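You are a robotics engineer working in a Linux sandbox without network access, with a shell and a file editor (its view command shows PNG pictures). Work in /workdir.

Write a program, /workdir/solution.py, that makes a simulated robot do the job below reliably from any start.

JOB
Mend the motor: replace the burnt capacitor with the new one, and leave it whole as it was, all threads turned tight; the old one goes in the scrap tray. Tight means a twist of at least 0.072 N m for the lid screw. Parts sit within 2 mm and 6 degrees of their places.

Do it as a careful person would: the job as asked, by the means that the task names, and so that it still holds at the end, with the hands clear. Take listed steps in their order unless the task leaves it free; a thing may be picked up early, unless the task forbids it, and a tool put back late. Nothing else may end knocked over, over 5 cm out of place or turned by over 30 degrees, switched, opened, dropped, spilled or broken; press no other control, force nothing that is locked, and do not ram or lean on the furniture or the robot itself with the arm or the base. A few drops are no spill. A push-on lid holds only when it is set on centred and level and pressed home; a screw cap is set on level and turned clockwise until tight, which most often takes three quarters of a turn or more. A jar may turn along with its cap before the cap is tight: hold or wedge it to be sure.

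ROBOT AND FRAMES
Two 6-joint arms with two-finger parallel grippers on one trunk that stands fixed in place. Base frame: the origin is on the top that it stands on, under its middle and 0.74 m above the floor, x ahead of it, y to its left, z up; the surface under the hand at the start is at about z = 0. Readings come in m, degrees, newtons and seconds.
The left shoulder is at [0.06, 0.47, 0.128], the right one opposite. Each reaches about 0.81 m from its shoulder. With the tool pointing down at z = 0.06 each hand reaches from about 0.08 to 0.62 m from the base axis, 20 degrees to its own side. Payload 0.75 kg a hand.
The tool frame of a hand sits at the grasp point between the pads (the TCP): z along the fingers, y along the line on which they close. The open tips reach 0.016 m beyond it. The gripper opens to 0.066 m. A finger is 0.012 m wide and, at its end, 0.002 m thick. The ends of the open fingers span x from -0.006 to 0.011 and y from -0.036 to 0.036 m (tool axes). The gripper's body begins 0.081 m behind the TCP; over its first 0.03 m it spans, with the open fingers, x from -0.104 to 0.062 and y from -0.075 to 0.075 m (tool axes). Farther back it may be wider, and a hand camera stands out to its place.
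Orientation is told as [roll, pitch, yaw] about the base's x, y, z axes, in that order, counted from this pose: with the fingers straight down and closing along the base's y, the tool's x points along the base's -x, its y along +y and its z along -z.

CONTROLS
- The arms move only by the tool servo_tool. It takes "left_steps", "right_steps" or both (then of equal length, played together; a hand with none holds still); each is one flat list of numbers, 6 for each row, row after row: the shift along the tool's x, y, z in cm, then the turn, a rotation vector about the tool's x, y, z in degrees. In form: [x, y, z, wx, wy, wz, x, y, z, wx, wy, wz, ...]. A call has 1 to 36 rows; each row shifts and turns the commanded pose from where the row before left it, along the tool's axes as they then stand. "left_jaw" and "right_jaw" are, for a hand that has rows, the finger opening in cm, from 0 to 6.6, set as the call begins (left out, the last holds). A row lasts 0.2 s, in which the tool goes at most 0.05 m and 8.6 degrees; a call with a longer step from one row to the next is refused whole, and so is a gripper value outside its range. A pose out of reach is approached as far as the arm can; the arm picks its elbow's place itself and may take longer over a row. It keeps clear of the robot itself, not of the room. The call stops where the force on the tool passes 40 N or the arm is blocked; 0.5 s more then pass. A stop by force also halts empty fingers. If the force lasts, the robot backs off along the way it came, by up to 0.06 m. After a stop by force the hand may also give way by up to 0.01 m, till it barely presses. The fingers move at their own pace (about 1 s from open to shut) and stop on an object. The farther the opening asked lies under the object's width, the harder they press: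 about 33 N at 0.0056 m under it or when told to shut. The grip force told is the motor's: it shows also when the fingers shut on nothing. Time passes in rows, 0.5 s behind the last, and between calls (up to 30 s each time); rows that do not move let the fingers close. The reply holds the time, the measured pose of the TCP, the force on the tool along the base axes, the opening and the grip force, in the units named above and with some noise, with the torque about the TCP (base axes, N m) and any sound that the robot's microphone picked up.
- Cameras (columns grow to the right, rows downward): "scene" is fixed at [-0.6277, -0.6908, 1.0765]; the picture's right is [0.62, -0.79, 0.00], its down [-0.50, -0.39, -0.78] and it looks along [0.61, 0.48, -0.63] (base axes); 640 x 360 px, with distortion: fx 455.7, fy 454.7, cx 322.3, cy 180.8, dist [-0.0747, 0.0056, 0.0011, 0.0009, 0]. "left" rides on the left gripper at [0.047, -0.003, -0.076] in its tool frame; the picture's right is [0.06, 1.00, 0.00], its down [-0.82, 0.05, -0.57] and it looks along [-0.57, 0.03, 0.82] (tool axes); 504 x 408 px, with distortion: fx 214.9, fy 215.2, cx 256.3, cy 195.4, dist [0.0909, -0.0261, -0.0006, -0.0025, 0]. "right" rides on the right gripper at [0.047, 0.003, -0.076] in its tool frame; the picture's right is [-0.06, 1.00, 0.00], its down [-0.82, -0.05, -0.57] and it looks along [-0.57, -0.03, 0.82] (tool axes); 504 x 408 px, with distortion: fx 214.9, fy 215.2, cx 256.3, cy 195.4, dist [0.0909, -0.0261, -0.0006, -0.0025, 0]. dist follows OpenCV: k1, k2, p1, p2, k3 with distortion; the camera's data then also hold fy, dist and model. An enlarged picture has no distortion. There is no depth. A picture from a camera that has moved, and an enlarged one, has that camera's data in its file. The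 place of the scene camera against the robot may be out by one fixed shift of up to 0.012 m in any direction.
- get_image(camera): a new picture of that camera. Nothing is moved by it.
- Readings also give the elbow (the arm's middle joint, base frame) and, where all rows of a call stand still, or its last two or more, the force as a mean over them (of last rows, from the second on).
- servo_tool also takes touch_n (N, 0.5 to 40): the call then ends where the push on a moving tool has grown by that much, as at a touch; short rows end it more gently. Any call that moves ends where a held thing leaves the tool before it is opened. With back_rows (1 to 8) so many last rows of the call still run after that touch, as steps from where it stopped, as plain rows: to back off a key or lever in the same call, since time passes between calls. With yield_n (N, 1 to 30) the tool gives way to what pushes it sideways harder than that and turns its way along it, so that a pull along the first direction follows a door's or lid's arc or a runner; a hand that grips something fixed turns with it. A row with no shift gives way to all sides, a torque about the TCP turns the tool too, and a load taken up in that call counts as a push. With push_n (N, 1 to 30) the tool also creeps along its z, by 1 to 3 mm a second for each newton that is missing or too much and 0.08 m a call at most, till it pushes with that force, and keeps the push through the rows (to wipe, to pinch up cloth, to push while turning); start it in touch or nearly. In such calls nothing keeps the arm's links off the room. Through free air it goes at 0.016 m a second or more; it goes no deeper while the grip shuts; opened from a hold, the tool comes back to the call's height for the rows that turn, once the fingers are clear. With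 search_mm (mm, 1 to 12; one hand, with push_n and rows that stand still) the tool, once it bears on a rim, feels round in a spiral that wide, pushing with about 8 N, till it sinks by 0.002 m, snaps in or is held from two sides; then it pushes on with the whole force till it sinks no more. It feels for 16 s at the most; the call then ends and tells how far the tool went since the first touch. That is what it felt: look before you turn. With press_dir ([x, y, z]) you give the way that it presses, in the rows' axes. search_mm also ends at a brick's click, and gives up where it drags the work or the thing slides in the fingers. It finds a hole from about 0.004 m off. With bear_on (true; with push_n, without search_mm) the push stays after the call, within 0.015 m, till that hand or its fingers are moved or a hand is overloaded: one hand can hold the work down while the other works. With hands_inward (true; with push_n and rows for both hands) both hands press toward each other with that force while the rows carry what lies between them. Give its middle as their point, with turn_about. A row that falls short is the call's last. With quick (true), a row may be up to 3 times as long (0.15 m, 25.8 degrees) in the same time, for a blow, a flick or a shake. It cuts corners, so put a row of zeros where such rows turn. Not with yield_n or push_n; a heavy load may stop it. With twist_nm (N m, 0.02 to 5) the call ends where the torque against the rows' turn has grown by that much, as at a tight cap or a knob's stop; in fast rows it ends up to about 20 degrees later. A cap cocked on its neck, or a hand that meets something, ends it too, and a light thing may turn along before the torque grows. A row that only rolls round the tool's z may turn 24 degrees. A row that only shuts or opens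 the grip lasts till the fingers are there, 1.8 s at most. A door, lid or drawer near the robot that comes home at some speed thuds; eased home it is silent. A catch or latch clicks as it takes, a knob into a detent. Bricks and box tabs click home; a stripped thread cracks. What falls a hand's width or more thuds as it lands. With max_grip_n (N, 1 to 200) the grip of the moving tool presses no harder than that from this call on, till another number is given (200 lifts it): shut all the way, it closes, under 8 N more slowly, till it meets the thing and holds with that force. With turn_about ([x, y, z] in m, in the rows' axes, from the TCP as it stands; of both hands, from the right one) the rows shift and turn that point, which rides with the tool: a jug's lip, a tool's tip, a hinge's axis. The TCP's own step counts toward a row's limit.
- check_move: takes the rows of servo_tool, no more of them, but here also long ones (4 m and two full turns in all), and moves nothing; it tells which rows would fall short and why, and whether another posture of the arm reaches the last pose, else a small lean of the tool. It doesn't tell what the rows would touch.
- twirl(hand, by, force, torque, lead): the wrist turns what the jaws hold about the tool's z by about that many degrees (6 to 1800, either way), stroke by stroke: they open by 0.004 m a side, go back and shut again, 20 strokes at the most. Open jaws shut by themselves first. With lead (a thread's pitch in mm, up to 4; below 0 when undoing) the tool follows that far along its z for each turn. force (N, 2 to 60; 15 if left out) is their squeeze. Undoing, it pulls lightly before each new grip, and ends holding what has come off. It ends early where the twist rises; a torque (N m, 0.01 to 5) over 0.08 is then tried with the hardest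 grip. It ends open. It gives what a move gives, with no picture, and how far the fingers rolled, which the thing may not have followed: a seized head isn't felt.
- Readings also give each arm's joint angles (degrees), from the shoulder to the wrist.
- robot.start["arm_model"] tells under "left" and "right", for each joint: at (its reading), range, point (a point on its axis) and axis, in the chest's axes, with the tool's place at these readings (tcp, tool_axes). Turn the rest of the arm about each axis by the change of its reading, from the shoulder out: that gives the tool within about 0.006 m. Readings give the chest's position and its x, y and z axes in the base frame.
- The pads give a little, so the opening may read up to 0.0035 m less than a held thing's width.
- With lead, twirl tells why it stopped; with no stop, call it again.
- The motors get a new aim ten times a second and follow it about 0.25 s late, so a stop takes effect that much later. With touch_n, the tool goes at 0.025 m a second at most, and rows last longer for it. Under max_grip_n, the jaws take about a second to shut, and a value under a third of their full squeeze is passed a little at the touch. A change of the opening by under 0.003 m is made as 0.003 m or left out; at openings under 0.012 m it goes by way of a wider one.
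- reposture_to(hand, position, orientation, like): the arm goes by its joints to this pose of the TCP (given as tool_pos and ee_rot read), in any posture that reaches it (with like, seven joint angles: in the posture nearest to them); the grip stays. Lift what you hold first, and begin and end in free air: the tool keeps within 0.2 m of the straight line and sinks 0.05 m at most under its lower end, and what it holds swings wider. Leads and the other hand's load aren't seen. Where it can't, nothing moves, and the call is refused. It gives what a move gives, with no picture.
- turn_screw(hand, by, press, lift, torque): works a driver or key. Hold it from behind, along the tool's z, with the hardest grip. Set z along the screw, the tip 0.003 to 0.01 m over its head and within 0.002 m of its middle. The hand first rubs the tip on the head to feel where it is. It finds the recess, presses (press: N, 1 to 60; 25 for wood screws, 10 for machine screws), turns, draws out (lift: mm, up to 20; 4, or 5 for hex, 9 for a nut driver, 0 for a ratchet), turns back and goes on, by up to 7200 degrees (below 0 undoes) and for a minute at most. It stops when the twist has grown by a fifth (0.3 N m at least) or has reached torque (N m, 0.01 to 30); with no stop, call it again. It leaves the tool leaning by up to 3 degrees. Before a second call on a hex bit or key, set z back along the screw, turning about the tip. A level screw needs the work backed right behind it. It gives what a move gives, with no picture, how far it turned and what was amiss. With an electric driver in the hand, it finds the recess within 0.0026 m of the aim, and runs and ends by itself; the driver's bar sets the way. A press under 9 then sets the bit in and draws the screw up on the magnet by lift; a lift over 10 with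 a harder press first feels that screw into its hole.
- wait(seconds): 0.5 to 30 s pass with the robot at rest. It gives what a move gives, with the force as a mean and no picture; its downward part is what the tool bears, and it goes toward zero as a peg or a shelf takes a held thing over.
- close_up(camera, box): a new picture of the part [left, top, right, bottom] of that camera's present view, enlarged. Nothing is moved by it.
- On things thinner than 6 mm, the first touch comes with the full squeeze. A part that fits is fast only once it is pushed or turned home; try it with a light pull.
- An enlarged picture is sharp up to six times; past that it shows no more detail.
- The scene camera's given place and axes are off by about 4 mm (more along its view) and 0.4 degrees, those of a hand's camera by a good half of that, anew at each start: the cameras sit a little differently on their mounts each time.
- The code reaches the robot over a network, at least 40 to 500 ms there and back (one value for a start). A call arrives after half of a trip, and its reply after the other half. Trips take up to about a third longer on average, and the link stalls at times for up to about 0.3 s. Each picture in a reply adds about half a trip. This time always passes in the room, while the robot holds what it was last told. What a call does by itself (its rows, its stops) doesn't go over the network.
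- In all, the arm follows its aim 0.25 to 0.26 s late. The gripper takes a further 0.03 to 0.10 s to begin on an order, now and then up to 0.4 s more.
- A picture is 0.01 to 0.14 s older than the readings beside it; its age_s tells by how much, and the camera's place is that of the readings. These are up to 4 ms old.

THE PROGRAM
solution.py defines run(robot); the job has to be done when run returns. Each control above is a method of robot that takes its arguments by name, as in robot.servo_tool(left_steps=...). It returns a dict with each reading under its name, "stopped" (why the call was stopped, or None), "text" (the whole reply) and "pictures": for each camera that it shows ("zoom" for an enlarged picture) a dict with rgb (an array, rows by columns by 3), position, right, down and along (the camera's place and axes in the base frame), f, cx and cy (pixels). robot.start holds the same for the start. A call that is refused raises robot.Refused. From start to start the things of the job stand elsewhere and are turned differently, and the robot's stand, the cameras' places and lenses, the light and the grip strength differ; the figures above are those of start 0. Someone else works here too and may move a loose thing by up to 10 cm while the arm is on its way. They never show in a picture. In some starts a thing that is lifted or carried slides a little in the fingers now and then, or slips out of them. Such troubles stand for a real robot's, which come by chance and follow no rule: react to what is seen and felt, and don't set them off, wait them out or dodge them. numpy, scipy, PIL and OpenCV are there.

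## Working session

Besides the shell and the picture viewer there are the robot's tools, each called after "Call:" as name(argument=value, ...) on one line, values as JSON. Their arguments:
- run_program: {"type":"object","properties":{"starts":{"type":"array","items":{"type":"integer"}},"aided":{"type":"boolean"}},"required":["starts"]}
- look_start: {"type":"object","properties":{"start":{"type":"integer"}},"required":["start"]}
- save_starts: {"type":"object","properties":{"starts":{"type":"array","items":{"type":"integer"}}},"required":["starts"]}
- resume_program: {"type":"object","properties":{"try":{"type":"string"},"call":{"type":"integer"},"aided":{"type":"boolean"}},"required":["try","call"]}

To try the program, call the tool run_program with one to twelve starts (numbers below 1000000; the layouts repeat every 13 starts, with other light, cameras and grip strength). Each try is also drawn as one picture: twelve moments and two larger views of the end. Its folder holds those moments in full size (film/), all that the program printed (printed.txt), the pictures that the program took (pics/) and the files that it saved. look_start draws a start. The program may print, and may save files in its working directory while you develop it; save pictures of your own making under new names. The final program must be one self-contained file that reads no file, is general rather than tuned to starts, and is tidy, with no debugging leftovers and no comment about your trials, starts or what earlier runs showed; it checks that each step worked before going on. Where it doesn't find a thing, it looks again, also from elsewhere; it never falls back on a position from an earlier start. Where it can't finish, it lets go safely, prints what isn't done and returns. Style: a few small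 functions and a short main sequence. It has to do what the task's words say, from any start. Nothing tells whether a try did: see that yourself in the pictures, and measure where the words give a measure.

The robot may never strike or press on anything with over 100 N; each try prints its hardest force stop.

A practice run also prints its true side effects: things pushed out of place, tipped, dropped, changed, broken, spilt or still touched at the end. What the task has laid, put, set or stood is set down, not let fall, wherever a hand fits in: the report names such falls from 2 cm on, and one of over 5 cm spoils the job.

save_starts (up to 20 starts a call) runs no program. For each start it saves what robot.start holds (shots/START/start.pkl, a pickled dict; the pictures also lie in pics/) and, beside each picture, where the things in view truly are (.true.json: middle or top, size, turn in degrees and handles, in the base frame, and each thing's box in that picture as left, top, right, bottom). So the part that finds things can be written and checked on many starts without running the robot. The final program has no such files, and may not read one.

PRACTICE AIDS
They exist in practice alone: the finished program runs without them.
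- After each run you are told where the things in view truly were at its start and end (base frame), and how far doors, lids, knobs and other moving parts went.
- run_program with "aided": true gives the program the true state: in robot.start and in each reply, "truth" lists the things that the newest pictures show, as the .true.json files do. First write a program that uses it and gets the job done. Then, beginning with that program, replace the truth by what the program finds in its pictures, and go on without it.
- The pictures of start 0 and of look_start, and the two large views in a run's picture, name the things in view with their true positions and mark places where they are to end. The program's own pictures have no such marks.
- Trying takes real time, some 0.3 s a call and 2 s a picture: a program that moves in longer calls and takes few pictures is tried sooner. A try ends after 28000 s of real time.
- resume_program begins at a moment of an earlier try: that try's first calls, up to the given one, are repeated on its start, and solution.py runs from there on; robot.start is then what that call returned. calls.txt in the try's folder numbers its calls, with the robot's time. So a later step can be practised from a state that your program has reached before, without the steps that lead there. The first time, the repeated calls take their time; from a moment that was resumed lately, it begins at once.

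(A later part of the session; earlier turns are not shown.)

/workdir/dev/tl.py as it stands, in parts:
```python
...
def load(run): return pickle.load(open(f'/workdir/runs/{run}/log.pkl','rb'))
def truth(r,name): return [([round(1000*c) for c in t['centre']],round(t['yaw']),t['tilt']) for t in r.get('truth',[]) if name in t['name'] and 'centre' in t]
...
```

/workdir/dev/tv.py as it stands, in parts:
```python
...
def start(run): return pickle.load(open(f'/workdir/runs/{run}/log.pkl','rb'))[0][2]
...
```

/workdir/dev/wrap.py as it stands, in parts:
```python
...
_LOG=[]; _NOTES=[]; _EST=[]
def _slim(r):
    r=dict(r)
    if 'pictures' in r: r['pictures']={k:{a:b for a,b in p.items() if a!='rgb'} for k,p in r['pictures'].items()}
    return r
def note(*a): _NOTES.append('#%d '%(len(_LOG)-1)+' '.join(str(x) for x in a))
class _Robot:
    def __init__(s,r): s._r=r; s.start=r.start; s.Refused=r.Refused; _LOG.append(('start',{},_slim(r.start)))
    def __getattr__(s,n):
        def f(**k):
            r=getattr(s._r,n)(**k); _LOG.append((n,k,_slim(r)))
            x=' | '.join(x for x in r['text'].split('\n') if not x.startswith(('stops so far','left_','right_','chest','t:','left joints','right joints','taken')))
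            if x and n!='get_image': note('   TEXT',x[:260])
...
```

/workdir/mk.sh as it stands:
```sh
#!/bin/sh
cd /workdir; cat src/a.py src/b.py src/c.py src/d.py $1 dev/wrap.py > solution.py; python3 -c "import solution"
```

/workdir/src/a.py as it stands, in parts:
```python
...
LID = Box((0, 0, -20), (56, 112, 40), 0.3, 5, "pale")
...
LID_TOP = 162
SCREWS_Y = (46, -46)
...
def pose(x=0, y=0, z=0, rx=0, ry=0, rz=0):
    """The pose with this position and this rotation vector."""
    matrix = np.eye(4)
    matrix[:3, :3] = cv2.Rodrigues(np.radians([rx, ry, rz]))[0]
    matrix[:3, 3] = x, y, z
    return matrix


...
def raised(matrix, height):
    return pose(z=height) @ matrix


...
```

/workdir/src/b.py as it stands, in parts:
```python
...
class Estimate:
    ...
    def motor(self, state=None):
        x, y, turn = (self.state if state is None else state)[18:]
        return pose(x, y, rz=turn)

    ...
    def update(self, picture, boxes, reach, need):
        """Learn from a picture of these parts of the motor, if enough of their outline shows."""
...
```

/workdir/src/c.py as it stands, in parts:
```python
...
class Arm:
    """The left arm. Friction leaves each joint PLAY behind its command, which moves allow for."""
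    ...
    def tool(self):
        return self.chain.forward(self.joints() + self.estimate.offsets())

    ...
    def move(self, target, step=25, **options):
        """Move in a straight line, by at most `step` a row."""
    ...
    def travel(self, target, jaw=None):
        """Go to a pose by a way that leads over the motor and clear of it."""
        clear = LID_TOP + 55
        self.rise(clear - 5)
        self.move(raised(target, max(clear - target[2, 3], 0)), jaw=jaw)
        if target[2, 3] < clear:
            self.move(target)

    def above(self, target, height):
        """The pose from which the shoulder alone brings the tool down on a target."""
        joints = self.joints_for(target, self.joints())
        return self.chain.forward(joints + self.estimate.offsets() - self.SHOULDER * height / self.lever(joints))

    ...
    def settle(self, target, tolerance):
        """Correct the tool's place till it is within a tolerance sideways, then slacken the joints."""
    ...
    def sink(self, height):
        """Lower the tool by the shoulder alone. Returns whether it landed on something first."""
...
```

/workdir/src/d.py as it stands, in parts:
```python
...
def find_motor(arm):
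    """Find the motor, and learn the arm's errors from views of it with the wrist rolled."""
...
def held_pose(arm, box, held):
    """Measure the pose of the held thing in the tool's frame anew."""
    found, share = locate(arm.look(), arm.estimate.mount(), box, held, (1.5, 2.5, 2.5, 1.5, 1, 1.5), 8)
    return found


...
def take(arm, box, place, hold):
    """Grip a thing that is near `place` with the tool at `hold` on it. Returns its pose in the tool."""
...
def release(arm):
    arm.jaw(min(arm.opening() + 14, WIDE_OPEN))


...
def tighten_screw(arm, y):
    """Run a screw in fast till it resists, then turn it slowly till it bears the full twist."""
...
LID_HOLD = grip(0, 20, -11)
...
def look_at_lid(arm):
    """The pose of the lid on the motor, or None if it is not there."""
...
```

```bash
cd /workdir && grep -n "" runs/042_start304/notes.txt | sed -n '/take (1[0-9]) \[ *[0-9-]*\.[0-9]* *-[0-9].[0-9] *-[0-9]/,$p' | grep -v "fit \[100\]" | tail -42 | cut -d: -f2- | cut -c1-230
```

```text
#139 set_down (4)  t226 [-100.1  189.6   33.2] [ 0.5 -0.1 -1.1] F[-0.2, -1.6, -1.4] w32.8
#141 jaw (1)  t229 [-103.2  189.6  136. ] [-0.8  0.  -1.1] F[0.6, -1.0, -1.0] w65.8
#143 colours red [0.08 0.09 0.11 0.29 0.36 0.41 0.43] <0.3: 0.21
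#143 scrap_old_capacitor (37)  t230 [-103.3  189.5  136.3] [-0.9  0.  -1.1] F[0.6, -1.1, -1.3] w65.8
#144 jaw (1)  t231 [-103.3  189.4  136.4] [-0.9  0.  -1.1] F[0.7, -1.4, -0.9] w65.8
#149   fit [20] [1.] moved [ 0.4 -1.3 -0.3 -0.   0.1  5.6]
#149   fit [20] [1.] moved [ 0.1 -2.3 -0.2 -0.   0.  -8.6]
#149   fit [20] [1.] moved [-0.8 -1.4 -0.1 -0.   0.2 19.9]
#149   fit [20] [0.34] moved [ 1.6 -5.2  0.  -0.  -0.  -1.4]
#149   fit [20] [0.13] moved [ 0.9 -0.9  0.5  0.  -0.  -0.2]
#149   fit [20] [0.16] moved [-2.6 -3.  -0.2 -0.  -0.  -4.1]
#149   fit [20] [0.1] moved [ 0.  -4.   0.1 -0.  -0.  -0.1]
#149   fit [20] [0.29] moved [ 2.3 -2.6 -1.3  0.  -0.1 10.7]
#149   fit [20] [0.11] moved [-4.2  1.7  0.4 -0.  -0.  -0.4]
#149   fit [20] [0.09] moved [-8.1 -0.2  1.  -0.   0.  -0.9]
#149 spot (0) ([168.1 -80.6  49.7  -0.    0.1   0.6] 1.000) 
#149 find (5) [168.1 -80.6  50.    0.    0.    0.6] 
#154   fit [20] [1.] moved [ 0.2 -0.1 -0.2  0.   0.   0.1]
#157 settle (3)  t247 [  15.4 -190.2   72.9] [-14.6  -0.2  -0.2] F[-1.5, 1.4, 2.0] w65.8
#164 sink (7) False t252 [  15.  -187.8   45.3] [-12.    0.2  -0.1] F[0.1, -0.1, 1.0] w65.8
#165 jaw (1)  t254 [  15.2 -187.7   45.4] [-12.    0.1  -0.1] F[0.0, 2.4, -0.1] w18.8
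#165 take (16) [   2.5   -0.3   -5.  -120.7 -121.2   12.7] t254 [  15.2 -187.7   45.4] [-12.    0.1  -0.1] F[0.0, 2.4, -0.1] w18.8
#171   fit [20] [0.76] moved [-0.3  2.8  1.9  0.5 -0.2  0.5]
#171 held_pose (2) [   4.9   -0.6   -7.5 -121.1 -120.5   13.5] 
#173 settle (2)  t264 [ -0.2   9.6 167.8] [-13.9  -0.1  -0. ] F[1.6, -2.6, -1.2] w18.8
#177 sink (4) True t268 [ -0.4   8.4 157. ] [-12.7   0.4   0.1] F[0.0, -0.2, -0.7] w18.8
#178    TEXT the left tool went since the first touch: [-0.009, 0.0038, -0.0073] | stopped in row 5 (left hand): it sank and bears again, or is held from two sides; the commanded pose is now the measured one
#181 jaw (1)  t282 [ -9.9  11.8 149.7] [-14.3   0.2  -0.1] F[0.3, -1.2, 1.0] w32.8
#181 plug_in (15)  t282 [ -9.9  11.8 149.7] [-14.3   0.2  -0.1] F[0.3, -1.2, 1.0] w32.8
#183 jaw (1)  t285 [ -9.6  12.9 192.5] [-14.2  -0.1   0.1] F[0.8, -1.4, -1.4] w0.0
#185 settle (1)  t287 [ -0.2  15.5 183.7] [-1.5 -0.3  0.1] F[-0.6, 1.9, -0.4] w0.0
#191 sink (6) False t292 [  0.3  12.8 163.8] [ 1.4  0.5 -0. ] F[0.0, -1.5, -0.2] w0.0
#201 settle (7)  t302 [ -0.3  14.6 181.2] [-1.   0.   0.1] F[-0.5, 2.9, 0.1] w0.0
#206 sink (5) False t306 [  1.   12.5 164.8] [1.4 0.4 0.1] F[-0.8, 1.6, -1.0] w0.0
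#212 settle (3)  t312 [ -0.4  14.7 180.3] [-1.1 -0.4 -0.3] F[0.2, 2.7, -2.0] w0.0
#218 sink (6) False t317 [ -0.2  13.  164.3] [ 1.6  0.3 -0.2] F[0.4, 1.5, -0.4] w0.0
#219    TEXT stopped in row 3 (left hand): the force on the tool passed its limit at 54 N (the readings are from after the stop); the commanded pose is now the measured one
#222 settle (1)  t323 [ -0.4  15.2 184.2] [-1.8 -0.4  0.1] F[1.0, -3.2, -0.2] w0.0
#228 sink (6) False t327 [  0.1  13.1 165.2] [1.2 0.3 0.2] F[0.0, 0.8, -1.0] w0.0
#229    TEXT stopped in row 3 (left hand): the force on the tool passed its limit at 54 N (the readings are from after the stop); the commanded pose is now the measured one
#231 jaw (1)  t331 [  4.8  16.9 146.1] [4.5 0.1 0.6] F[4.9, -1.1, 2.7] w13.3
#234 state [  0.01  -0.1    0.23  -1.55  -1.81  -2.53  -0.     0.     0.    -0.    -0.    -0.    -0.29   0.95   0.17  -0.11   0.18   0.18 150.22 103.26   0.97]
```

```bash
cd /workdir && for s in 301 307; do echo == $s; sed -n '/fit_new_capacitor/,/refit_lid/p' runs/042_start$s/notes.txt | grep -v "fit \[56\] \[0\.[0-3]" | cut -c1-170; done
```

```text
== 301
#196 fit_new_capacitor (53)  t304 [ -1.9  12.3 217.8] [-14.4  -1.2  -2.3] F[0.3, 0.8, -2.4] w46.8
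#199   fit [150] [0.8] moved [-0.1 -0.2  0.4 -0.1  0.   0. ]
#199   fit [56] [0.48] moved [ 0.2  0.7  1.8 -0.2 -1.  -0.1]
#199 look_at_lid (3)  
#203   fit [56] [0.91] moved [ 0.7 -0.7 -0.8  0.  -0.  -0.3]
#203   fit [56] [0.88] moved [ 0.2 -0.1 -0.8  0.  -0.  14.6]
#203 spot (0) ([283.8   8.5  39.2   0.   -0.   -0.3] 0.906) 
#203 find (4) [283.8   8.5  40.    0.    0.   -0.3] 
#208   fit [56] [0.98] moved [-0.4 -0.6 -1.1  0.1 -0.   0. ]
#210 settle (2)  t318 [149.1 -74.6  56.3] [-2.8 -1.5  0.3] F[-0.9, 2.8, 0.8] w65.8
#220 sink (10) False t326 [146.1 -71.4  25.2] [0.6 0.3 0.2] F[-1.1, 1.9, -0.7] w65.8
#221 jaw (1)  t328 [146.1 -71.5  25.5] [0.5 0.3 0.2] F[-0.6, 1.5, -0.3] w55.1
#221 take (18) [-17.9   1.  -13.6 127.  126.9   0.1] t328 [146.1 -71.5  25.5] [0.5 0.3 0.2] F[-0.6, 1.5, -0.3] w55.1
#227   fit [56] [0.85] moved [-0.5 -1.   0.5 -0.2 -0.   0.4]
#227 held_pose (2) [-18.9   0.6 -14.1 127.3 126.3   0.3] 
#230 settle (3)  t339 [  0.4  19.3 164.4] [-1.2 -0.2 -0.4] F[1.3, -5.8, 0.7] w55.1
#234 sink (4) False t342 [  0.8  20.  154.9] [ 0.3  0.1 -0.6] F[-0.6, 1.0, -1.2] w55.1
#235 jaw (1)  t343 [  0.7  20.2 155. ] [ 0.4  0.1 -0.6] F[0.3, 1.1, -1.1] w66.0
#239   fit [150] [0.8] moved [-0.1 -0.2  0.5 -0.1  0.   0.1]
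#239   fit [56] [0.92] moved [ 0.1  3.5  1.7 -1.4  0.3  0.6]
#239 look_at_lid (4) [137.  102.4 163.7  -1.4   0.3   0.1] 
#240 jaw (1)  t347 [ -0.5  30.7 232.6] [-0.1 -0.1 -0.1] F[-0.5, -0.7, -2.1] w66.0
#244   fit [150] [0.79] moved [-0.1  0.3  0.2  0.   0.   0. ]
#244   fit [56] [0.92] moved [ 0.1  3.6  1.4 -1.5  0.6  0.5]
#244 look_at_lid (3) [137.  102.6 163.4  -1.5   0.6   0. ] 
#248   fit [56] [0.83] moved [-0.3 -0.4 -0.4 -0.3 -0.3  0.1]
#250 settle (2)  t355 [ -1.6  24.8 180.9] [-6.2 -0.9  0.7] F[-1.5, 3.4, -0.5] w66.0
#259 sink (9) False t362 [ -1.8  21.3 151. ] [-1.   0.1  0.6] F[-0.5, 3.3, -1.4] w66.0
#260 jaw (1)  t363 [ -0.6  21.4 151.5] [-1.  -0.1  0.6] F[1.0, 0.6, -0.4] w54.9
#260 take (16) [-18.5   0.1 -11.2 127.1 127.1   1.2] t363 [ -0.6  21.4 151.5] [-1.  -0.1  0.6] F[1.0, 0.6, -0.4] w54.9
#266   fit [56] [0.88] moved [ 0.4 -0.8  0.4 -0.5 -0.4 -0.1]
#266 held_pose (2) [-19.3   0.5 -11.6 126.6 126.7   1.3] 
#269 settle (3)  t372 [ -0.5  20.7 167. ] [-0.4 -0.1  0.1] F[0.8, -5.6, -1.2] w54.9
#273 sink (4) False t375 [ -1.2  20.5 157.4] [1.2 0.1 0. ] F[-0.9, 1.2, -1.8] w54.9
#274 jaw (1)  t376 [ -1.2  20.3 157.6] [1.2 0.1 0. ] F[-0.2, 1.2, -0.6] w65.8
#278   fit [150] [0.79] moved [-0.2 -0.1  0.4 -0.   0.   0. ]
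#278   fit [56] [0.89] moved [-0.4 -0.5  0.2  2.  -0.7  0.1]
#278 look_at_lid (4) [136.4  98.7 162.2   2.   -0.7  -0.4] 
#278 refit_lid (37)  t379 [ -2.   30.1 230.8] [ 0.1  0.  -0.2] F[-0.6, -0.5, -2.2] w65.8
== 307
#203 fit_new_capacitor (56)  t324 [  0.6  13.8 216.9] [ 0.3  0.1 -0. ] F[-0.1, 0.0, -2.5] w14.0
#206   fit [150] [0.8] moved [-0.3 -0.1  0.3 -0.   0.  -0. ]
#206   fit [56] [0.44] moved [-0.9  0.6  2.4  0.1  0.3 -0.1]
#206 look_at_lid (3)  
#210   fit [56] [1.] moved [-0.3 -0.8 -0.9  0.1  0.1 -1.9]
#210   fit [56] [0.41] moved [ 0.1 -3.6  1.3 -0.   0.1 -0.9]
#210   fit [56] [1.] moved [-0.6 -0.9 -0.9  0.1  0.1 13.1]
#210   fit [56] [1.] moved [  2.   -0.7  -0.9   0.1   0.1 -16.8]
#210 spot (0) ([268.3  -0.6  39.1   0.1   0.1  -1.9] 1.000) 
#210 find (4) [268.3  -0.6  40.    0.    0.   -1.9] 
#215   fit [56] [0.99] moved [-0.2 -0.5 -1.   0.2  0.1  0. ]
#219 settle (4)  t341 [147.2 -74.8  54.1] [-3.2 -1.5  0. ] F[1.4, -3.0, 1.4] w65.5
#228 sink (9) False t348 [145.  -67.4  25.1] [ 0.3  0.1 -0. ] F[-0.5, 0.9, 0.0] w65.5
#229 jaw (1)  t350 [145.2 -67.7  25.4] [ 0.2  0.1 -0. ] F[-0.1, 1.0, 1.0] w54.9
#229 take (19) [-21.6  -0.6 -13.7 127.3 127.2  -0. ] t350 [145.2 -67.7  25.4] [ 0.2  0.1 -0. ] F[-0.1, 1.0, 1.0] w54.9
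#235   fit [56] [0.84] moved [ 0.   0.2  0.3 -0.  -0.2 -0.5]
#235 held_pose (2) [-21.4  -0.6 -14.  126.7 127.7  -0.1] 
#237 settle (2)  t360 [  0.   22.9 165.5] [-1.5  0.   0.3] F[0.4, -4.5, -0.3] w54.9
#241 sink (4) False t364 [  0.5  22.8 154.2] [0.  0.4 0.4] F[-0.1, 2.5, -2.2] w54.9
#242 jaw (1)  t365 [  0.7  22.8 154.3] [0.  0.4 0.4] F[0.1, 0.7, -0.7] w65.9
#246   fit [150] [0.79] moved [ 0.   0.1  0.2  0.  -0.  -0. ]
#246   fit [56] [0.9] moved [-3.4 -1.7  3.   0.1  0.2 -8. ]
#246 look_at_lid (4) [123.1  91.6 165.    0.1   0.2  -9.9] 
#247 jaw (1)  t369 [  1.2  29.8 232.8] [-0.2 -0.3  0.2] F[-0.2, -0.7, -2.7] w65.9
#251   fit [150] [0.79] moved [-0.2  0.   0.2 -0.   0.   0. ]
#251   fit [56] [0.9] moved [-3.5 -1.7  3.2  0.1 -0.  -8. ]
#251 look_at_lid (3) [123.   91.6 165.2   0.1  -0.   -9.9] 
#255   fit [56] [0.88] moved [-0.1 -0.1  0.3 -0.1  0.1 -0.1]
#257 settle (2)  t378 [ -2.1  21.  183.1] [-4.5 -1.2 -8.2] F[-1.0, 4.1, -2.1] w65.9
#264 sink (7) False t384 [  0.   17.7 154.9] [ 0.3  0.3 -8.2] F[-1.2, 3.4, -2.8] w65.9
#265 jaw (1)  t386 [  0.6  17.8 155.4] [ 0.3  0.2 -8.2] F[-1.4, 2.3, 0.0] w55.1
#265 take (14) [-19.9  -1.5 -10.2 127.2 127.    0.2] t386 [  0.6  17.8 155.4] [ 0.3  0.2 -8.2] F[-1.4, 2.3, 0.0] w55.1
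#271   fit [56] [0.83] moved [ 0.8  0.3 -0.   0.1 -0.3 -0.7]
#271 held_pose (2) [-19.6  -0.7 -10.2 126.3 127.7  -0.2] 
#273 settle (2)  t394 [  0.1  20.7 168. ] [-1.4  0.1  0.5] F[-0.2, -3.0, -0.5] w55.1
#277 sink (4) False t398 [  0.2  19.6 157.9] [0.2 0.4 0.5] F[0.0, 1.3, -2.3] w55.1
#278 jaw (1)  t399 [  0.2  19.5 158. ] [0.1 0.4 0.5] F[-0.2, 0.1, 0.0] w66.1
#282   fit [150] [0.79] moved [ 0.1  0.   0.1 -0.  -0.   0. ]
#282   fit [56] [0.88] moved [-0.5 -0.1  0.6  1.9 -0.9  0.1]
#282 look_at_lid (4) [126.   93.1 162.6   1.9  -0.9  -1.8] 
#282 refit_lid (34)  t402 [  0.7  30.1 232. ] [-0.2  0.   0.2] F[0.0, 0.8, -3.7] w66.1
```

```bash
cd /workdir && cat > dev/lid.py <<'EOF'
exec(open('/workdir/dev/tl.py').read())
import re
def tr(r,name): return [(np.round(np.array(t['centre'])*1000-[140,y0,0]).astype(int).tolist(),round(t['yaw'],1),t['tilt']) for t in r.get('truth',[]) if name in t['name'] and 'centre' in t]
for d in sorted(sum([glob.glob('runs/%s_*'%a) for a in sys.argv[1:]],[])):
    N=open(d+'/notes.txt').read().split('\n'); L,E=load(d[5:]); y0=truth(L[0][2],'box lid')[0][0][1]
    for k in [i for i,l in enumerate(N) if 'held_pose' in l and 'fit [56]' in N[i-1]]:
        l=[l for l in N[k:] if ' sink ' in l][0]; i=int(re.match(r'#(\d+)',l)[1])
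        print(d[-3:],i,l.split()[3],tr(L[i][2],'box lid'),[t[0] for t in tr(L[i][2],'lid screw')],'->',tr(L[i+1][2],'box lid'),[t[0] for t in tr(L[i+1][2],'lid screw')])
EOF
python3 dev/lid.py 042
```

```text
300 242 False [([0, 0, 147], -90.0, 1)] [[-1, 45, 154], [0, -45, 154]] -> [([0, 0, 143], -90.0, 1)] [[0, 42, 153], [0, -46, 152]]
301 234 False [([1, 3, 150], -90.0, 0)] [[1, 49, 156], [2, -43, 157]] -> [([0, 3, 144], -89.0, 2)] [[-1, 50, 153], [1, -43, 153]]
301 273 False [([-1, 2, 149], -90.0, 0)] [[-1, 47, 156], [-1, -45, 156]] -> [([0, 1, 142], -90.0, 0)] [[0, 46, 152], [0, -46, 152]]
302 260 False [([1, 2, 149], -90.0, 0)] [[1, 48, 156], [2, -44, 156]] -> [([0, 0, 142], -90.0, 0)] [[0, 46, 152], [0, -46, 152]]
303 269 False [([2, -1, 149], -90.0, 0)] [[1, 44, 156], [1, -48, 156]] -> [([0, 1, 142], -90.0, 0)] [[0, 46, 152], [0, -46, 152]]
305 219 False [([-1, 2, 149], -90.0, 0)] [[-1, 48, 156], [-2, -44, 156]] -> [([0, 0, 142], -90.0, 0)] [[0, 46, 152], [0, -46, 152]]
306 255 False [([2, 0, 148], -90.0, 0)] [[3, 46, 155], [3, -45, 155]] -> [([0, 0, 142], -90.0, 0)] [[0, 46, 152], [0, -46, 152]]
307 241 False [([1, 1, 149], -90.0, 0)] [[1, 46, 156], [1, -46, 156]] -> [([-4, -2, 146], -98.0, 0)] [[3, 43, 153], [-11, -47, 153]]
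307 277 False [([1, 0, 149], -90.0, 0)] [[1, 45, 156], [0, -46, 156]] -> [([0, 1, 142], -90.0, 0)] [[0, 46, 152], [0, -46, 152]]
308 230 False [([1, 0, 150], -90.0, 0)] [[0, 46, 156], [0, -46, 157]] -> [([0, 1, 142], -90.0, 0)] [[0, 46, 152], [0, -46, 152]]
309 228 False [([-1, 1, 150], -90.0, 0)] [[-1, 46, 157], [-1, -46, 157]] -> [([0, 0, 142], -90.0, 0)] [[0, 46, 152], [0, -46, 152]]
310 240 False [([0, 1, 150], -90.0, 0)] [[0, 47, 157], [0, -45, 157]] -> [([0, 0, 142], -90.0, 0)] [[0, 46, 152], [0, -46, 152]]
311 224 False [([1, -1, 150], -90.0, 1)] [[0, 44, 157], [2, -47, 157]] -> [([0, 1, 142], -90.0, 0)] [[0, 46, 152], [2, -47, 153]]
```

```bash
cd /workdir && python3 - <<'EOF'
exec(open('/workdir/dev/tl.py').read())
L,E=load('042_start307')
for i in range(236,245):
    n,k,r=L[i]
    if 'left_tool_pos' in r: print(i,r['t'],np.round(np.array(r['left_tool_pos'])*1000,1),r['left_ee_rot'],r['left_force'],r['left_ft_torque'],round(r['left_gripper_width']*1000,1),truth(r,'box lid'),[t[0]+[t[2]] for t in truth(r,'lid screw')],truth(r,'new cap'))
print(L[242][2]['text'][:600])
for t in L[242][2]['truth']: print(t)
EOF
grep -n "6.5\|hang" -r dev/*.py | head; ls dev
```

```text
236 359.6 [143.5 114.7 164.5] [4.7, -1.4, -95.1] [0.5, -6.4, 0.8] [0.16, -0.02, 0.04] 54.9 [([141, 101, 160], -90, 2)] [[141, 146, 166, 2], [141, 54, 169, 2]] [([140, 115, 140], -90, 0)]
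237 360.5 [143.6 114.9 164.7] [4.7, -1.5, -95.1] [0.4, -4.5, -0.3] [0.17, 0.03, 0.04] 54.9 [([141, 101, 161], -90, 2)] [[141, 147, 166, 2], [141, 55, 169, 2]] [([140, 115, 140], -90, 0)]
238 361.4 [143.9 114.2 161.1] [4.5, -1.1, -95.1] [-0.5, -0.3, 1.2] [0.06, 0.02, 0.03] 54.9 [([141, 101, 157], -90, 1)] [[141, 146, 163, 1], [141, 54, 165, 1]] [([140, 115, 140], -90, 0)]
239 362.3 [143.9 114.1 156.3] [4.4, -0.7, -95.1] [0.4, 0.2, 1.7] [0.12, 0.01, 0.03] 54.9 [([141, 101, 152], -90, 1)] [[141, 146, 159, 1], [141, 54, 160, 1]] [([140, 115, 140], -90, 0)]
240 363.2 [143.8 114.  153.2] [4.3, -0.2, -95.1] [-0.2, 1.3, 0.1] [-0.01, -0.02, -0.02] 54.9 [([141, 100, 149], -90, 0)] [[141, 146, 156, 0], [141, 54, 156, 0]] [([140, 115, 140], -90, 0)]
241 364.0 [144.  114.8 153.3] [4.3, 0.0, -95.1] [-0.1, 2.5, -2.2] [-0.1, 0.02, 0.0] 54.9 [([141, 101, 149], -90, 0)] [[141, 146, 156, 0], [141, 54, 156, 0]] [([140, 115, 140], -90, 0)]
242 365.0 [144.2 114.8 153.4] [4.3, 0.0, -95.1] [0.1, 0.7, -0.7] [0.05, -0.01, -0.01] 65.9 [([136, 98, 146], -98, 0)] [[143, 143, 153, 0], [129, 53, 153, 0]] [([140, 115, 140], -90, 0)]
243 366.3 [144.3 114.8 212.6] [4.4, -0.1, -94.3] [0.6, -0.1, -2.7] [-0.11, -0.03, 0.0] 65.9 [([136, 98, 146], -98, 0)] [[143, 143, 153, 0], [129, 53, 153, 0]] [([140, 115, 140], -90, 0)]
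244 367.2 [145.2 122.  230.3] [5.0, 0.0, -94.2] [-0.3, 0.1, -2.8] [-0.14, 0.01, 0.0] 65.9 [([136, 98, 146], -98, 0)] [[143, 143, 153, 0], [129, 53, 153, 0]] [([140, 115, 140], -90, 0)]
t: 365.0
left_tool_pos: [0.1442, 0.1148, 0.1534]
left_ee_rot: [4.3, 0.0, -95.1]
left_force: [0.1, 0.7, -0.7]
left_mean force: [-0.39, 0.06, -0.94]
left_ft_torque: [0.05, -0.01, -0.01]
left_gripper_width: 0.0659
left_grasp_force: 0.0
left_joint angles: [78.9, 1.9, 0.0, 102.2, -4.3, 74.8, -15.2]
left_elbow: [0.073, 0.4021, 0.4261]
right_tool_pos: [0.301, -0.4692, 0.327]
right_ee_rot: [0.2, 0.2, -0.1]
right_force: [0.2, -0.1, -0.2]
right_mean force: [0.03, -0.22, 0.05]
right_ft_torque: [0.01, -0.01, 0.01]
right_gripper_width: 0.0661
right_grasp_force: 0.1
right_joint angles: [0.0, -19.3, 0.0, 90.
{'name': 'terminal box lid', 'centre': [0.136, 0.098, 0.146], 'size': [0.112, 0.056, 0.04], 'yaw': -98.0, 'tilt': 0, 'foot_top_z': [0.126, 0.166]}
{'name': 'new capacitor', 'centre': [0.14, 0.115, 0.14], 'size': [0.038, 0.02, 0.033], 'yaw': -90.0, 'tilt': 0, 'foot_top_z': [0.123, 0.156]}
{'name': 'lid screw', 'centre': [0.143, 0.143, 0.153], 'size': [0.009, 0.009, 0.034], 'yaw': 96.0, 'tilt': 0, 'foot_top_z': [0.136, 0.17]}
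{'name': 'lid screw', 'centre': [0.129, 0.053, 0.153], 'size': [0.009, 0.009, 0.034], 'yaw': 26.0, 'tilt': 0, 'foot_top_z': [0.136, 0.17]}
{'name': 'scrap', 'top': [0.176, 0.309, 0.004], 'size': [0.116, 0.086], 'yaw': -87.0}
{'name': 'returned motor', 'centre': [0.14, 0.092, 0.072], 'size': [0.186, 0.11, 0.128], 'yaw': -90.0, 'tilt': 0, 'foot_top_z': [0.008, 0.136]}
{'name': 'scrap tray', 'centre': [0.176, 0.309, 0.015], 'size': [0.13, 0.1, 0.03], 'yaw': -87.0, 'tilt': 0, 'foot_top_z': [0.0, 0.03]}
{'name': 'stubby screwdriver', 'centre': [-0.021, -0.127, 0.017], 'size': [0.095, 0.036, 0.033], 'yaw': 93.0, 'tilt': 0, 'foot_top_z': [0.0, 0.033], 'handles': [[-0.019, -0.153, 0.016]]}
{'name': 'leaflet', 'centre': [0.364, 0.444, 0.133], 'size': [0.42, 0.193, 0.265], 'yaw': -94.0, 'tilt': 0, 'foot_top_z': [0.0, 0.265]}
dev/s3.py:1:START={'arm_model': {'left': {'at': [27.04, -9.78, 0.01, 84.28, 0.06, 105.9, 27.04], 'range': [[-175.0, 175.0], [-104.0, 70.0], [0.0, 0.0], [2.0, 178.0], [-175.0, 175.0], [-105.0, 126.0], [-175.0, 175.0]], 'point': [[0.06, 0.47, -0.048], [0.06, 0.47, 0.0], [0.06, 0.47, 0.0], [0.0669, 0.4665, 0.3058], [0.2385, 0.3789, 0.3592], [0.3244, 0.3351, 0.386], [0.3237, 0.3353, 0.2812]], 'axis': [[0.0, 0.0, -1.0], [0.4545, 0.8907, 0.0], [0.0, 0.0, 0.0], [0.4545, 0.8907, 0.0], [-0.8583, 0.438, -0.2672], [0.4548, 0.8906, -0.0009], [0.0067, -0.0024, 1.0]], 'slides': [False, False, False, False, False, False, False], 'tcp': [0.3231, 0.3356, 0.1862], 'tool_axes': [[-1.0, -0.0006, 0.0059], [-0.0006, 1.0, 0.0024], [-0.0059, 0.0024, -1.0]]}, 'right': {'at': [0.02, -19.26, 0.0, 90.76, -0.01, 108.85, -0.18], 'range': [[-175.0, 175.0], [-104.0, 70.0], [0.0, 0.0], [2.0, 178.0], [-175.0, 175.0], [-105.0, 126.0], [-175.0, 175.0]], 'point': [[0.06, -0.47, -0.048], [0.06, -0.47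, 0.0], [0.06, -0.47, 0.0], [0.0173, -0.47, 0.3029], [0.207, -0.4699, 0.3663], [0.3018, -0.4699, 0.398], [0.3011, -0.4699, 0.2933]], 'axis': [[0.0, 0.0, 1.0], [-0.0004, 1.0, 0.0], [0.0, 0.0, 0.0], [-0.0004, 1.0, 0.0], [0.9484, 0.0004, 0.3172], [-0.0003, 1.0, -0.0002], [-0.0063, -0.0002, -1.0]], 'slides': [False, False, False, False, False, False, False], 'tcp': [0.3006, -0.4699, 0.1983], 'tool_axes': [[-1.0, -0.0026, 0.0055], [-0.0026, 1.0, -0.0002], [-0.0055, -0.0002, -1.0]]}}, 'chest position': [0.0001, -0.0001, 0.128]}
D.npy
cap.pkl
cap.py
cap2.py
cap3.py
e.py
k.py
lib0.py
lib1.py
lid.py
rep.py
s3.py
tl.py
tv.py
vis.py
wrap.py
xl.npy
xl2.npy
```

```bash
cd /workdir && ls runs | cut -d_ -f1 | uniq -c | tr '\n' ' '; for r in 030 031 032 033 034 035 036 038 040; do python3 dev/lid.py $r 2>&1 | tail -12 | sed "s/^/$r /" | cut -c1-170; done
```

```text
      1 002       2 003       1 004       1 005       1 006       1 007       2 008       1 009       1 010       1 013       1 014       1 015       1 016       1 017       1 018       1 019       1 020       1 021       1 022       1 023       1 024       1 025       1 026       1 027       1 028       1 029       1 030       1 031       1 032      12 033       3 034       8 035      12 036       1 037       3 038       2 039       3 040       3 041      12 042 030 Traceback (most recent call last):
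030   File "/workdir/dev/lid.py", line 5, in <module>
030     N=open(d+'/notes.txt').read().split('\n'); L,E=load(d[5:]); y0=truth(L[0][2],'box lid')[0][0][1]
030       ~~~~^^^^^^^^^^^^^^^^
030 FileNotFoundError: [Errno 2] No such file or directory: 'runs/030_start3/notes.txt'
031 Traceback (most recent call last):
031   File "/workdir/dev/lid.py", line 5, in <module>
031     N=open(d+'/notes.txt').read().split('\n'); L,E=load(d[5:]); y0=truth(L[0][2],'box lid')[0][0][1]
031       ~~~~^^^^^^^^^^^^^^^^
031 FileNotFoundError: [Errno 2] No such file or directory: 'runs/031_start3/notes.txt'
032 Traceback (most recent call last):
032   File "/workdir/dev/lid.py", line 5, in <module>
032     N=open(d+'/notes.txt').read().split('\n'); L,E=load(d[5:]); y0=truth(L[0][2],'box lid')[0][0][1]
032       ~~~~^^^^^^^^^^^^^^^^
032 FileNotFoundError: [Errno 2] No such file or directory: 'runs/032_start3/notes.txt'
033 Traceback (most recent call last):
033   File "/workdir/dev/lid.py", line 5, in <module>
033     N=open(d+'/notes.txt').read().split('\n'); L,E=load(d[5:]); y0=truth(L[0][2],'box lid')[0][0][1]
033       ~~~~^^^^^^^^^^^^^^^^
033 FileNotFoundError: [Errno 2] No such file or directory: 'runs/033_start100/notes.txt'
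034 200 241 True [([0, -1, 148], -90.0, 0)] [[0, 44, 155], [0, -48, 155]] -> [([0, -1, 148], -90.0, 0)] [[0, 44, 155], [0, -48, 155]]
034 200 241 True [([0, -1, 148], -90.0, 0)] [[0, 44, 155], [0, -48, 155]] -> [([0, -1, 148], -90.0, 0)] [[0, 44, 155], [0, -48, 155]]
034 200 241 True [([0, -1, 148], -90.0, 0)] [[0, 44, 155], [0, -48, 155]] -> [([0, -1, 148], -90.0, 0)] [[0, 44, 155], [0, -48, 155]]
034 201 231 True [([0, 1, 148], -90.0, 0)] [[0, 46, 155], [1, -45, 155]] -> [([0, 1, 148], -90.0, 0)] [[0, 46, 155], [1, -45, 155]]
034 201 231 True [([0, 1, 148], -90.0, 0)] [[0, 46, 155], [1, -45, 155]] -> [([0, 1, 148], -90.0, 0)] [[0, 46, 155], [1, -45, 155]]
034 201 231 True [([0, 1, 148], -90.0, 0)] [[0, 46, 155], [1, -45, 155]] -> [([0, 1, 148], -90.0, 0)] [[0, 46, 155], [1, -45, 155]]
034 202 240 True [([1, 1, 149], -90.0, 0)] [[1, 46, 156], [1, -46, 156]] -> [([1, 1, 149], -90.0, 0)] [[1, 46, 156], [1, -46, 156]]
034 202 240 True [([1, 1, 149], -90.0, 0)] [[1, 46, 156], [1, -46, 156]] -> [([1, 1, 149], -90.0, 0)] [[1, 46, 156], [1, -46, 156]]
034 202 240 True [([1, 1, 149], -90.0, 0)] [[1, 46, 156], [1, -46, 156]] -> [([1, 1, 149], -90.0, 0)] [[1, 46, 156], [1, -46, 156]]
036 215 254 False [([0, 1, 149], -90.0, 0)] [[0, 47, 156], [0, -44, 156]] -> [([0, 1, 149], -90.0, 0)] [[0, 47, 156], [0, -45, 156]]
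036 215 282 True [([-1, 0, 142], -90.0, 0)] [[0, 46, 152], [0, -46, 152]] -> [([0, 1, 142], -90.0, 0)] [[0, 46, 152], [0, -46, 152]]
036 216 218 False [([1, 2, 150], -90.0, 0)] [[1, 47, 157], [1, -45, 158]] -> [([1, 2, 151], -90.0, 0)] [[1, 47, 157], [1, -45, 158]]
036 216 244 True [([1, 0, 142], -90.0, 0)] [[0, 46, 152], [0, -46, 152]] -> [([1, 0, 142], -90.0, 0)] [[0, 46, 152], [0, -46, 152]]
036 217 218 False [([1, 1, 149], -90.0, 0)] [[2, 47, 156], [2, -45, 155]] -> [([1, 1, 149], -90.0, 0)] [[2, 47, 156], [2, -45, 155]]
036 217 246 True [([0, 1, 142], -90.0, 0)] [[0, 46, 152], [0, -46, 152]] -> [([0, 1, 142], -90.0, 0)] [[0, 46, 152], [0, -46, 152]]
036 218 227 False [([0, 1, 147], -90.0, 1)] [[0, 46, 154], [0, -45, 153]] -> [([-1, 1, 147], -90.0, 1)] [[0, 46, 154], [0, -45, 153]]
036 218 246 True [([0, 0, 142], -90.0, 0)] [[0, 46, 152], [0, -46, 152]] -> [([0, 0, 142], -90.0, 0)] [[0, 46, 152], [0, -46, 152]]
036 219 223 False [([-1, 1, 149], -90.0, 0)] [[-1, 46, 156], [-1, -46, 157]] -> [([-1, 1, 149], -90.0, 0)] [[-1, 46, 156], [-1, -46, 156]]
036 219 245 True [([0, 0, 142], -90.0, 0)] [[0, 46, 152], [0, -46, 152]] -> [([0, 0, 142], -90.0, 0)] [[0, 46, 152], [0, -46, 152]]
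036 221 227 False [([0, 1, 147], -90.0, 0)] [[0, 47, 155], [0, -45, 154]] -> [([0, 1, 148], -90.0, 0)] [[0, 47, 155], [0, -45, 154]]
036 221 250 True [([0, 0, 142], -90.0, 0)] [[0, 46, 152], [0, -46, 152]] -> [([0, 1, 142], -90.0, 0)] [[0, 46, 152], [0, -46, 152]]
038 212 364 False [([0, 0, 148], -90.0, 0)] [[1, 46, 155], [1, -46, 155]] -> [([0, 0, 142], -90.0, 0)] [[0, 46, 152], [0, -46, 152]]
038 215 225 False [([1, 1, 150], -90.0, 0)] [[2, 46, 157], [1, -46, 157]] -> [([0, 0, 142], -90.0, 0)] [[0, 46, 152], [0, -46, 152]]
038 220 215 False [([2, -1, 150], -90.0, 0)] [[2, 45, 157], [2, -47, 157]] -> [([0, 1, 142], -90.0, 0)] [[0, 46, 152], [0, -46, 152]]
```

```bash
cd /workdir && sed -n '/held_pose.*12[0-9]\.[0-9] *12/,/refit_lid/p' runs/036_start218/notes.txt | cut -c1-200 | head -40;  sed -n '/held_pose.*12[0-9]\.[0-9] *12/,/refit_lid/p' runs/034_start200/notes.txt | cut -c1-200 | head -30; ls runs/036_start218
```

```text
#170 held_pose (2) [   1.8    0.7   -3.5 -120.4 -122.2   12.6] 
#175 settle (5)  t289 [ -0.2  12.5 169.7] [-12.9  -0.    0.6] F[-0.9, 2.2, 0.2] w18.9
#182 sink (5) True t295 [  0.1  10.7 158.3] [-11.6   0.1   0.4] F[1.1, -1.7, -2.2] w18.9
#183    TEXT the left tool went since the first touch: [0.0, 0.0004, -0.0023] | stopped in row 5 (left hand): it sank and bears again, or is held from two sides; the commanded pose is now the measured
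#183 push_down (1) False t309 [  0.3  11.1 156.1] [-12.7   0.2   0.2] F[0.6, -0.7, -3.1] w18.9
#184 push_down (1) False t312 [  0.3  11.7 156. ] [-14.   -0.2   0.2] F[-1.5, 7.0, 18.8] w18.9
#185    TEXT heard: snap
#185 push_down (1) True t314 [  0.6  11.2 152.2] [-14.8  -0.3   0.2] F[-2.5, 9.9, 26.3] w18.9
#188 jaw (1)  t317 [  2.2  11.1 139.7] [-13.5   0.    0.3] F[-0.6, -0.6, 2.1] w33.8
#193   fit [150, 34] [0.47 0.7 ] moved [ 0.1  0.7  0.   0.1 -0.  -0. ]
#193   fit [20] [0.91] moved [ 1.  -0.2  0.5  0.8 -1.  -0.2]
#193 fit_new_capacitor (50)  t322 [ -0.1 -12.1 215.4] [ 0.1 -0.3 -0.1] F[0.5, 2.2, 1.2] w33.8
#197 spot (0) ([277.1 -45.3  40.    0.    0.    0. ] 0.904) 
#197   fit [56] [1.] moved [ 0.9 -0.9  0.7 -0.  -0.1 -0.7]
#197 find_near (2) [277.9 -46.3  40.7  -0.   -0.1  -0.7] 
#197 find (4) [277.9 -46.3  40.    0.    0.   -0.7] 
#202   fit [56] [1.] moved [ 0.5  0.4  0.5 -0.1  0.   0.1]
#204 settle (2)  t335 [146.2 -72.9  55.1] [-2.5 -1.2  0.2] F[-2.5, 5.8, -0.2] w65.8
#212 sink (8) False t343 [144.7 -69.1  26.8] [ 0.3 -0.   0.2] F[0.5, -1.2, 0.2] w65.8
#213 jaw (1)  t344 [144.9 -69.4  26.7] [ 0.2 -0.1  0.2] F[2.4, -5.6, 6.4] w54.9
#213 take (16) [-20.8  -0.5 -13.9 127.  127.4   0.4] t344 [144.9 -69.4  26.7] [ 0.2 -0.1  0.2] F[2.4, -5.6, 6.4] w54.9
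#218   fit [56] [0.86] moved [ 0.8 -0.6 -0.1  0.  -0.2 -0.1]
#218 held_pose (2) [-21.4   0.3 -13.8 126.8 127.5   0.1] 
#221 settle (3)  t355 [ -0.5  23.  164.4] [-1.3 -0.2  0.3] F[-0.6, -3.5, -1.4] w54.9
#227 sink (6) False t360 [ -0.2  22.  153.1] [0.2 0.  0.4] F[-0.1, -2.8, -1.2] w54.9
#229   fit [56] [0.87] moved [ 0.  -0.3 -0.3  0.6 -0.   0. ]
#229 held_pose (2) [ -21.7    0.3  -13.5 -126.8 -127.4    0.6] 
#230 jaw (1)  t363 [ -0.3  22.1 153.1] [0.2 0.  0.4] F[0.2, -1.4, -0.6] w65.9
#234   fit [150] [0.79] moved [-0.3 -0.3  0.5 -0.1  0.  -0. ]
#234   fit [56] [0.91] moved [-0.2 -0.1  0.3  1.1 -0.4  0. ]
#234 refit_lid (41)  t367 [  0.5  30.3 232.3] [-0.   0.1  0.2] F[-0.3, -3.1, -0.2] w65.9
calls.txt
film
film.png
log.pkl
notes.txt
pics
printed.txt
solution.py
```

```bash
cd /workdir && for r in 033_start100 034_start200 036_start218; do echo "== $r"; sed -n '/^def refit_lid\|^def put_lid\|^def lid_on/,/^def /p' runs/$r/solution.py | head -30; done; grep -n -i "lid" runs/033_start100/solution.py | head -40
```

```text
== 033_start100
== 034_start200
def refit_lid(arm, place):
    found = find(arm, LID, place, grip(0, 20, 110), WIDE_OPEN)
    take(arm, found @ LID_GRIP, 32, LID.size[0])
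    held = inv(LID_GRIP)
    arm.travel(arm.estimate.motor() @ pose(z=LID_TOP + 45) @ inv(held))
    for height in (22, 16, None):
        picture = arm.look()
        arm.estimate.update(picture, [PLATE], 5, need=0.15)
        held = held_pose(arm, picture, LID, held)
        target = arm.estimate.motor() @ pose(z=LID_TOP + 6.5) @ inv(held)
        if height:
            arm.settle(arm.above(target, height - 6.5), 0.6)
    arm.sink(target[2, 3])
    arm.look()
    arm.jaw(WIDE_OPEN)
    arm.rise(LID_TOP + 60, step=8)
    arm.estimate.update(arm.look(), [FITTED_LID, PLATE], 5, need=(0.25, 0))


def run(robot):
== 036_start218
def refit_lid(arm, place):
    held = take(arm, LID, find(arm, LID, place, grip(0, 20, 110), WIDE_OPEN), LID_HOLD)
    seat = arm.estimate.motor() @ pose(z=LID_TOP)
    arm.travel(raised(seat, 30) @ inv(held))
    held = held_pose(arm, LID, held)
    target = raised(seat, 6.5) @ inv(held)
    arm.settle(arm.above(target, 10), 0.6)
    arm.sink(target[2, 3])
    held = held_pose(arm, LID, held)
    arm.jaw(WIDE_OPEN)
    arm.travel(arm.at_motor(0, 30, 230))
    picture = arm.look()
    arm.estimate.update(picture, [PLATE], 5, need=0.3)
    locate(picture, arm.camera(), LID, arm.estimate.motor() @ pose(z=LID_TOP), (3, 3, 3, 2, 2, 2), 8)


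def run(robot):
174:    print(tag,(T[:3,3]*1000).round(1),L.last['left_force'],[(tuple(int(round(1000*c)) for c in t['centre']),int(t['yaw']),t['tilt']) for t in th if 'lid' in t['name']],L.note()[:60])
175:START={'arm_model': {'left': {'at': [27.04, -9.78, 0.01, 84.28, 0.06, 105.9, 27.04], 'range': [[-175.0, 175.0], [-104.0, 70.0], [0.0, 0.0], [2.0, 178.0], [-175.0, 175.0], [-105.0, 126.0], [-175.0, 175.0]], 'point': [[0.06, 0.47, -0.048], [0.06, 0.47, 0.0], [0.06, 0.47, 0.0], [0.0669, 0.4665, 0.3058], [0.2385, 0.3789, 0.3592], [0.3244, 0.3351, 0.386], [0.3237, 0.3353, 0.2812]], 'axis': [[0.0, 0.0, -1.0], [0.4545, 0.8907, 0.0], [0.0, 0.0, 0.0], [0.4545, 0.8907, 0.0], [-0.8583, 0.438, -0.2672], [0.4548, 0.8906, -0.0009], [0.0067, -0.0024, 1.0]], 'slides': [False, False, False, False, False, False, False], 'tcp': [0.3231, 0.3356, 0.1862], 'tool_axes': [[-1.0, -0.0006, 0.0059], [-0.0006, 1.0, 0.0024], [-0.0059, 0.0024, -1.0]]}, 'right': {'at': [0.02, -19.26, 0.0, 90.76, -0.01, 108.85, -0.18], 'range': [[-175.0, 175.0], [-104.0, 70.0], [0.0, 0.0], [2.0, 178.0], [-175.0, 175.0], [-105.0, 126.0], [-175.0, 175.0]], 'point': [[0.06, -0.47, -0.048], [0.06, -0.47, 0.0], [0.06, -0.47, 0.0], [0.0173, -0.47, 0.3029], [0.207, -0.4699, 0.3663], [0.3018, -0.4699, 0.398], [0.3011, -0.4699, 0.2933]], 'axis': [[0.0, 0.0, 1.0], [-0.0004, 1.0, 0.0], [0.0, 0.0, 0.0], [-0.0004, 1.0, 0.0], [0.9484, 0.0004, 0.3172], [-0.0003, 1.0, -0.0002], [-0.0063, -0.0002, -1.0]], 'slides': [False, False, False, False, False, False, False], 'tcp': [0.3006, -0.4699, 0.1983], 'tool_axes': [[-1.0, -0.0026, 0.0055], [-0.0026, 1.0, -0.0002], [-0.0055, -0.0002, -1.0]]}}, 'chest position': [0.0001, -0.0001, 0.128]}
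179:    L=Arm(robot,'left'); LOG.append(('start',{},robot.start)); y0=thing(robot.start,'terminal box lid')[0]['centre'][1]
```

```bash
cd /workdir && cat dev/e.py | cut -c1-220 | head -50; sed -n 228,246p runs/042_start307/calls.txt | cut -c1-160
```

```text
def yaw(arm,y):
    s=[t for t in arm.reply.get('truth',[]) if t['name']=='lid screw']
    return int(min(s,key=lambda t:abs(t['centre'][1]*1000-(arm.estimate.state[19]+y)))['yaw']) if s else 0
def lean(arm,f):
    j=arm.joints(); arm.command([j+arm.lead,j+f*arm.PRESS]); arm.lead=f*arm.PRESS
def meas(arm,a,f,n=18,d=1.5):
    arm.roll_to(a,jaw=17); lean(arm,f); arm.roll_to(a-3,jaw=0,step=2); r=[]; F=[]
    for _ in range(n): arm.send((0,0,0,0,0,d)); r.append(arm.torque()); F.append(arm.reply['left_force'][2])
    w=arm.opening(); lean(arm,2); return '%.3f(F%.0f w%.1f)'%(np.mean(r),np.mean(F),w)
def tech(arm,y,f):
    reach_screw(arm,y,WRIST_REST); o=['lean',f]
    try:
        arm.roll_to(-40,jaw=17); lean(arm,f+4); arm.roll_to(30,jaw=0,step=8); lean(arm,2); o+=[yaw(arm,y)]
        o+=['free',meas(arm,40,f),yaw(arm,y)]
        arm.roll_to(100,jaw=17); lean(arm,f); arm.roll_to(100-(yaw(arm,y)+105),jaw=0,step=3); lean(arm,2); o+=[yaw(arm,y)]
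        o+=['seated',meas(arm,10,f),yaw(arm,y)]
        o+=['seated',meas(arm,-80,f),yaw(arm,y)]
    except Unfinished: o.append('OUT')
    withdraw(arm); o.append(yaw(arm,y)); note('RES',*o)
def dev_run(robot):
    arm=Arm(robot); find_motor(arm)
    for y,f in ((46,6),(-46,10),(46,15),(-46,24)): tech(arm,y,f)
228 348.4 s servo_tool
229 349.9 s servo_tool
230 351.6 s servo_tool
231 353.7 s servo_tool
232 355.8 s servo_tool
233 356.9 s servo_tool
234 358.0 s wait
235 358.1 s get_image
236 359.6 s servo_tool
237 360.5 s servo_tool
238 361.4 s servo_tool
239 362.3 s servo_tool
240 363.2 s servo_tool
241 364.0 s servo_tool
242 365.0 s servo_tool
243 366.3 s servo_tool
244 367.2 s servo_tool
245 368.3 s wait
246 368.4 s get_image
```

```bash
cd /workdir && grep -n "undo_screw " runs/042_start307/notes.txt runs/042_start301/notes.txt | cut -c1-80; cat > dev/e.py <<'EOF'

def tr(arm,name):
    y0=round(arm.estimate.state[19]/50)*50
    return [(*np.round(np.array(t['centre'])*1000-[140,y0,0]).astype(int).tolist(),*([int(t['yaw']+90)] if 'box' in name else []),t['tilt']) for t in arm.reply.get('truth',[]) if name in t['name'] and 'centre' in t]
def st(arm): return '%s%s'%(tr(arm,'box lid'),tr(arm,'lid screw'))
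def dev_run(robot):
    arm=Arm(robot); find_motor(arm)
    for h,dx,dy in ((-6,0,0),(-6,0,0),(4.5,0,0),(4.5,0,0),(2,0,0),(2,0,0),(-6,2,0),(-6,0,2),(-6,0,-2),(-6,0,0)):
        lid=look_at_lid(arm); held=take(arm,LID,lid,LID_HOLD)
        seat=arm.estimate.motor()@pose(dx,dy,LID_TOP)
        arm.move(raised(arm.tool(),14),step=3); arm.travel(raised(seat,30)@inv(held))
        held=held_pose(arm,LID,held); target=raised(seat,6.5)@inv(held)
        arm.settle(arm.above(target,10),0.6); a=st(arm)
        landed=arm.sink(target[2,3]-6.5+h); b=st(arm); z=(arm.tool()@held)[2,3]-LID_TOP
        release(arm); note('RES',h,dx,dy,landed,'%.1f'%z,b.replace(' ',''),'->',st(arm).replace(' ',''))
    for y in SCREWS_Y: tighten_screw(arm,y); note('RES',st(arm))
EOF
./mk.sh dev/e.py
```

```text
runs/042_start307/notes.txt:30:#52 undo_screw (32)  t96 [  0.3  45.5 217.2] [0.2
runs/042_start307/notes.txt:42:#85 undo_screw (33)  t168 [ -0.5 -45.5 216.3] [ 0
runs/042_start301/notes.txt:30:#50 undo_screw (30)  t90 [  0.2  44.1 216.3] [ 0.
runs/042_start301/notes.txt:42:#78 undo_screw (28)  t157 [  0.6 -46.  215.7] [-0
```

Call:
resume_program(try="042_start307", call=85, aided=true)

```text
start 307: the program ran to its end; ended at 168 s after 0 calls; force stops 0; side effects: none; picture: runs/043_start307/film.png
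truly, at the start (base frame, m): terminal box lid middle [0.14, 0.1, 0.142], turned -90.0 degrees; new capacitor middle [0.156, -0.083, 0.034], turned -90.0 degrees; scrap top [0.176, 0.309, 0.004], turned -87.0 degrees; leaflet middle [0.364, 0.444, 0.133], turned -94.0 degrees; scrap tray middle [0.176, 0.309, 0.015], turned -87.0 degrees; returned motor middle [0.14, 0.092, 0.072], turned -90.0 degrees
truly, at the end (base frame, m): terminal box lid middle [0.14, 0.1, 0.142], turned -90.0 degrees; new capacitor middle [0.156, -0.083, 0.034], turned -90.0 degrees; scrap top [0.176, 0.309, 0.004], turned -87.0 degrees; returned motor middle [0.14, 0.092, 0.072], turned -90.0 degrees; stubby screwdriver middle [-0.021, -0.127, 0.017], turned 93.0 degrees; scrap tray middle [0.176, 0.309, 0.015], turned -87.0 degrees
EXC KeyError('left')
```

```bash
cd /workdir && tail -8 runs/043_start307/notes.txt | cut -c1-200; python3 - <<'EOF'
import pickle
L,E=pickle.load(open('/workdir/runs/043_start307/log.pkl','rb')); print(L[0][2].keys())
EOF
```

```text
  File "solution.py", line 355, in __init__
    self.estimate = Estimate(self.chain, robot.start)
                    ~~~~~~~~^^^^^^^^^^^^^^^^^^^^^^^^^
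  File "solution.py", line 290, in __init__
    self.nominal_mount = inv(read_tool(start)) @ read_camera(start["pictures"]["left"])
                                                             ~~~~~~~~~~~~~~~~~^^^^^^^^
KeyError: 'left'

dict_keys(['stopped', 'text', 't', 'left_tool_pos', 'left_ee_rot', 'left_force', 'left_ft_torque', 'left_gripper_width', 'left_grasp_force', 'left_joint angles', 'left_elbow', 'right_tool_pos', 'right_ee_rot', 'right_force', 'right_ft_torque', 'right_gripper_width', 'right_grasp_force', 'right_joint angles', 'right_elbow', "left joints allow a turn about the tool's z of", 'chest position', 'chest axes', 'truth', 'pictures', 'arm_model'])
```

```bash
cd /workdir && python3 - <<'EOF'
s=open('dev/wrap.py').read()
s=s.replace("""    def __init__(s,r): s._r=r; s.start=r.start; s.Refused=r.Refused; _LOG.append(('start',{},_slim(r.start)))""",
"""    def __init__(s,r):
        s._r=r; s.start=dict(r.start); s.Refused=r.Refused
        if 'left' not in s.start['pictures']:
            s.start.update(r.wait(seconds=1)); s.start['pictures']=r.get_image(camera='left')['pictures']
        _LOG.append(('start',{},_slim(s.start)))""")
open('dev/wrap.py','w').write(s)
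EOF
./mk.sh dev/e.py
```

```text
(no output)
```

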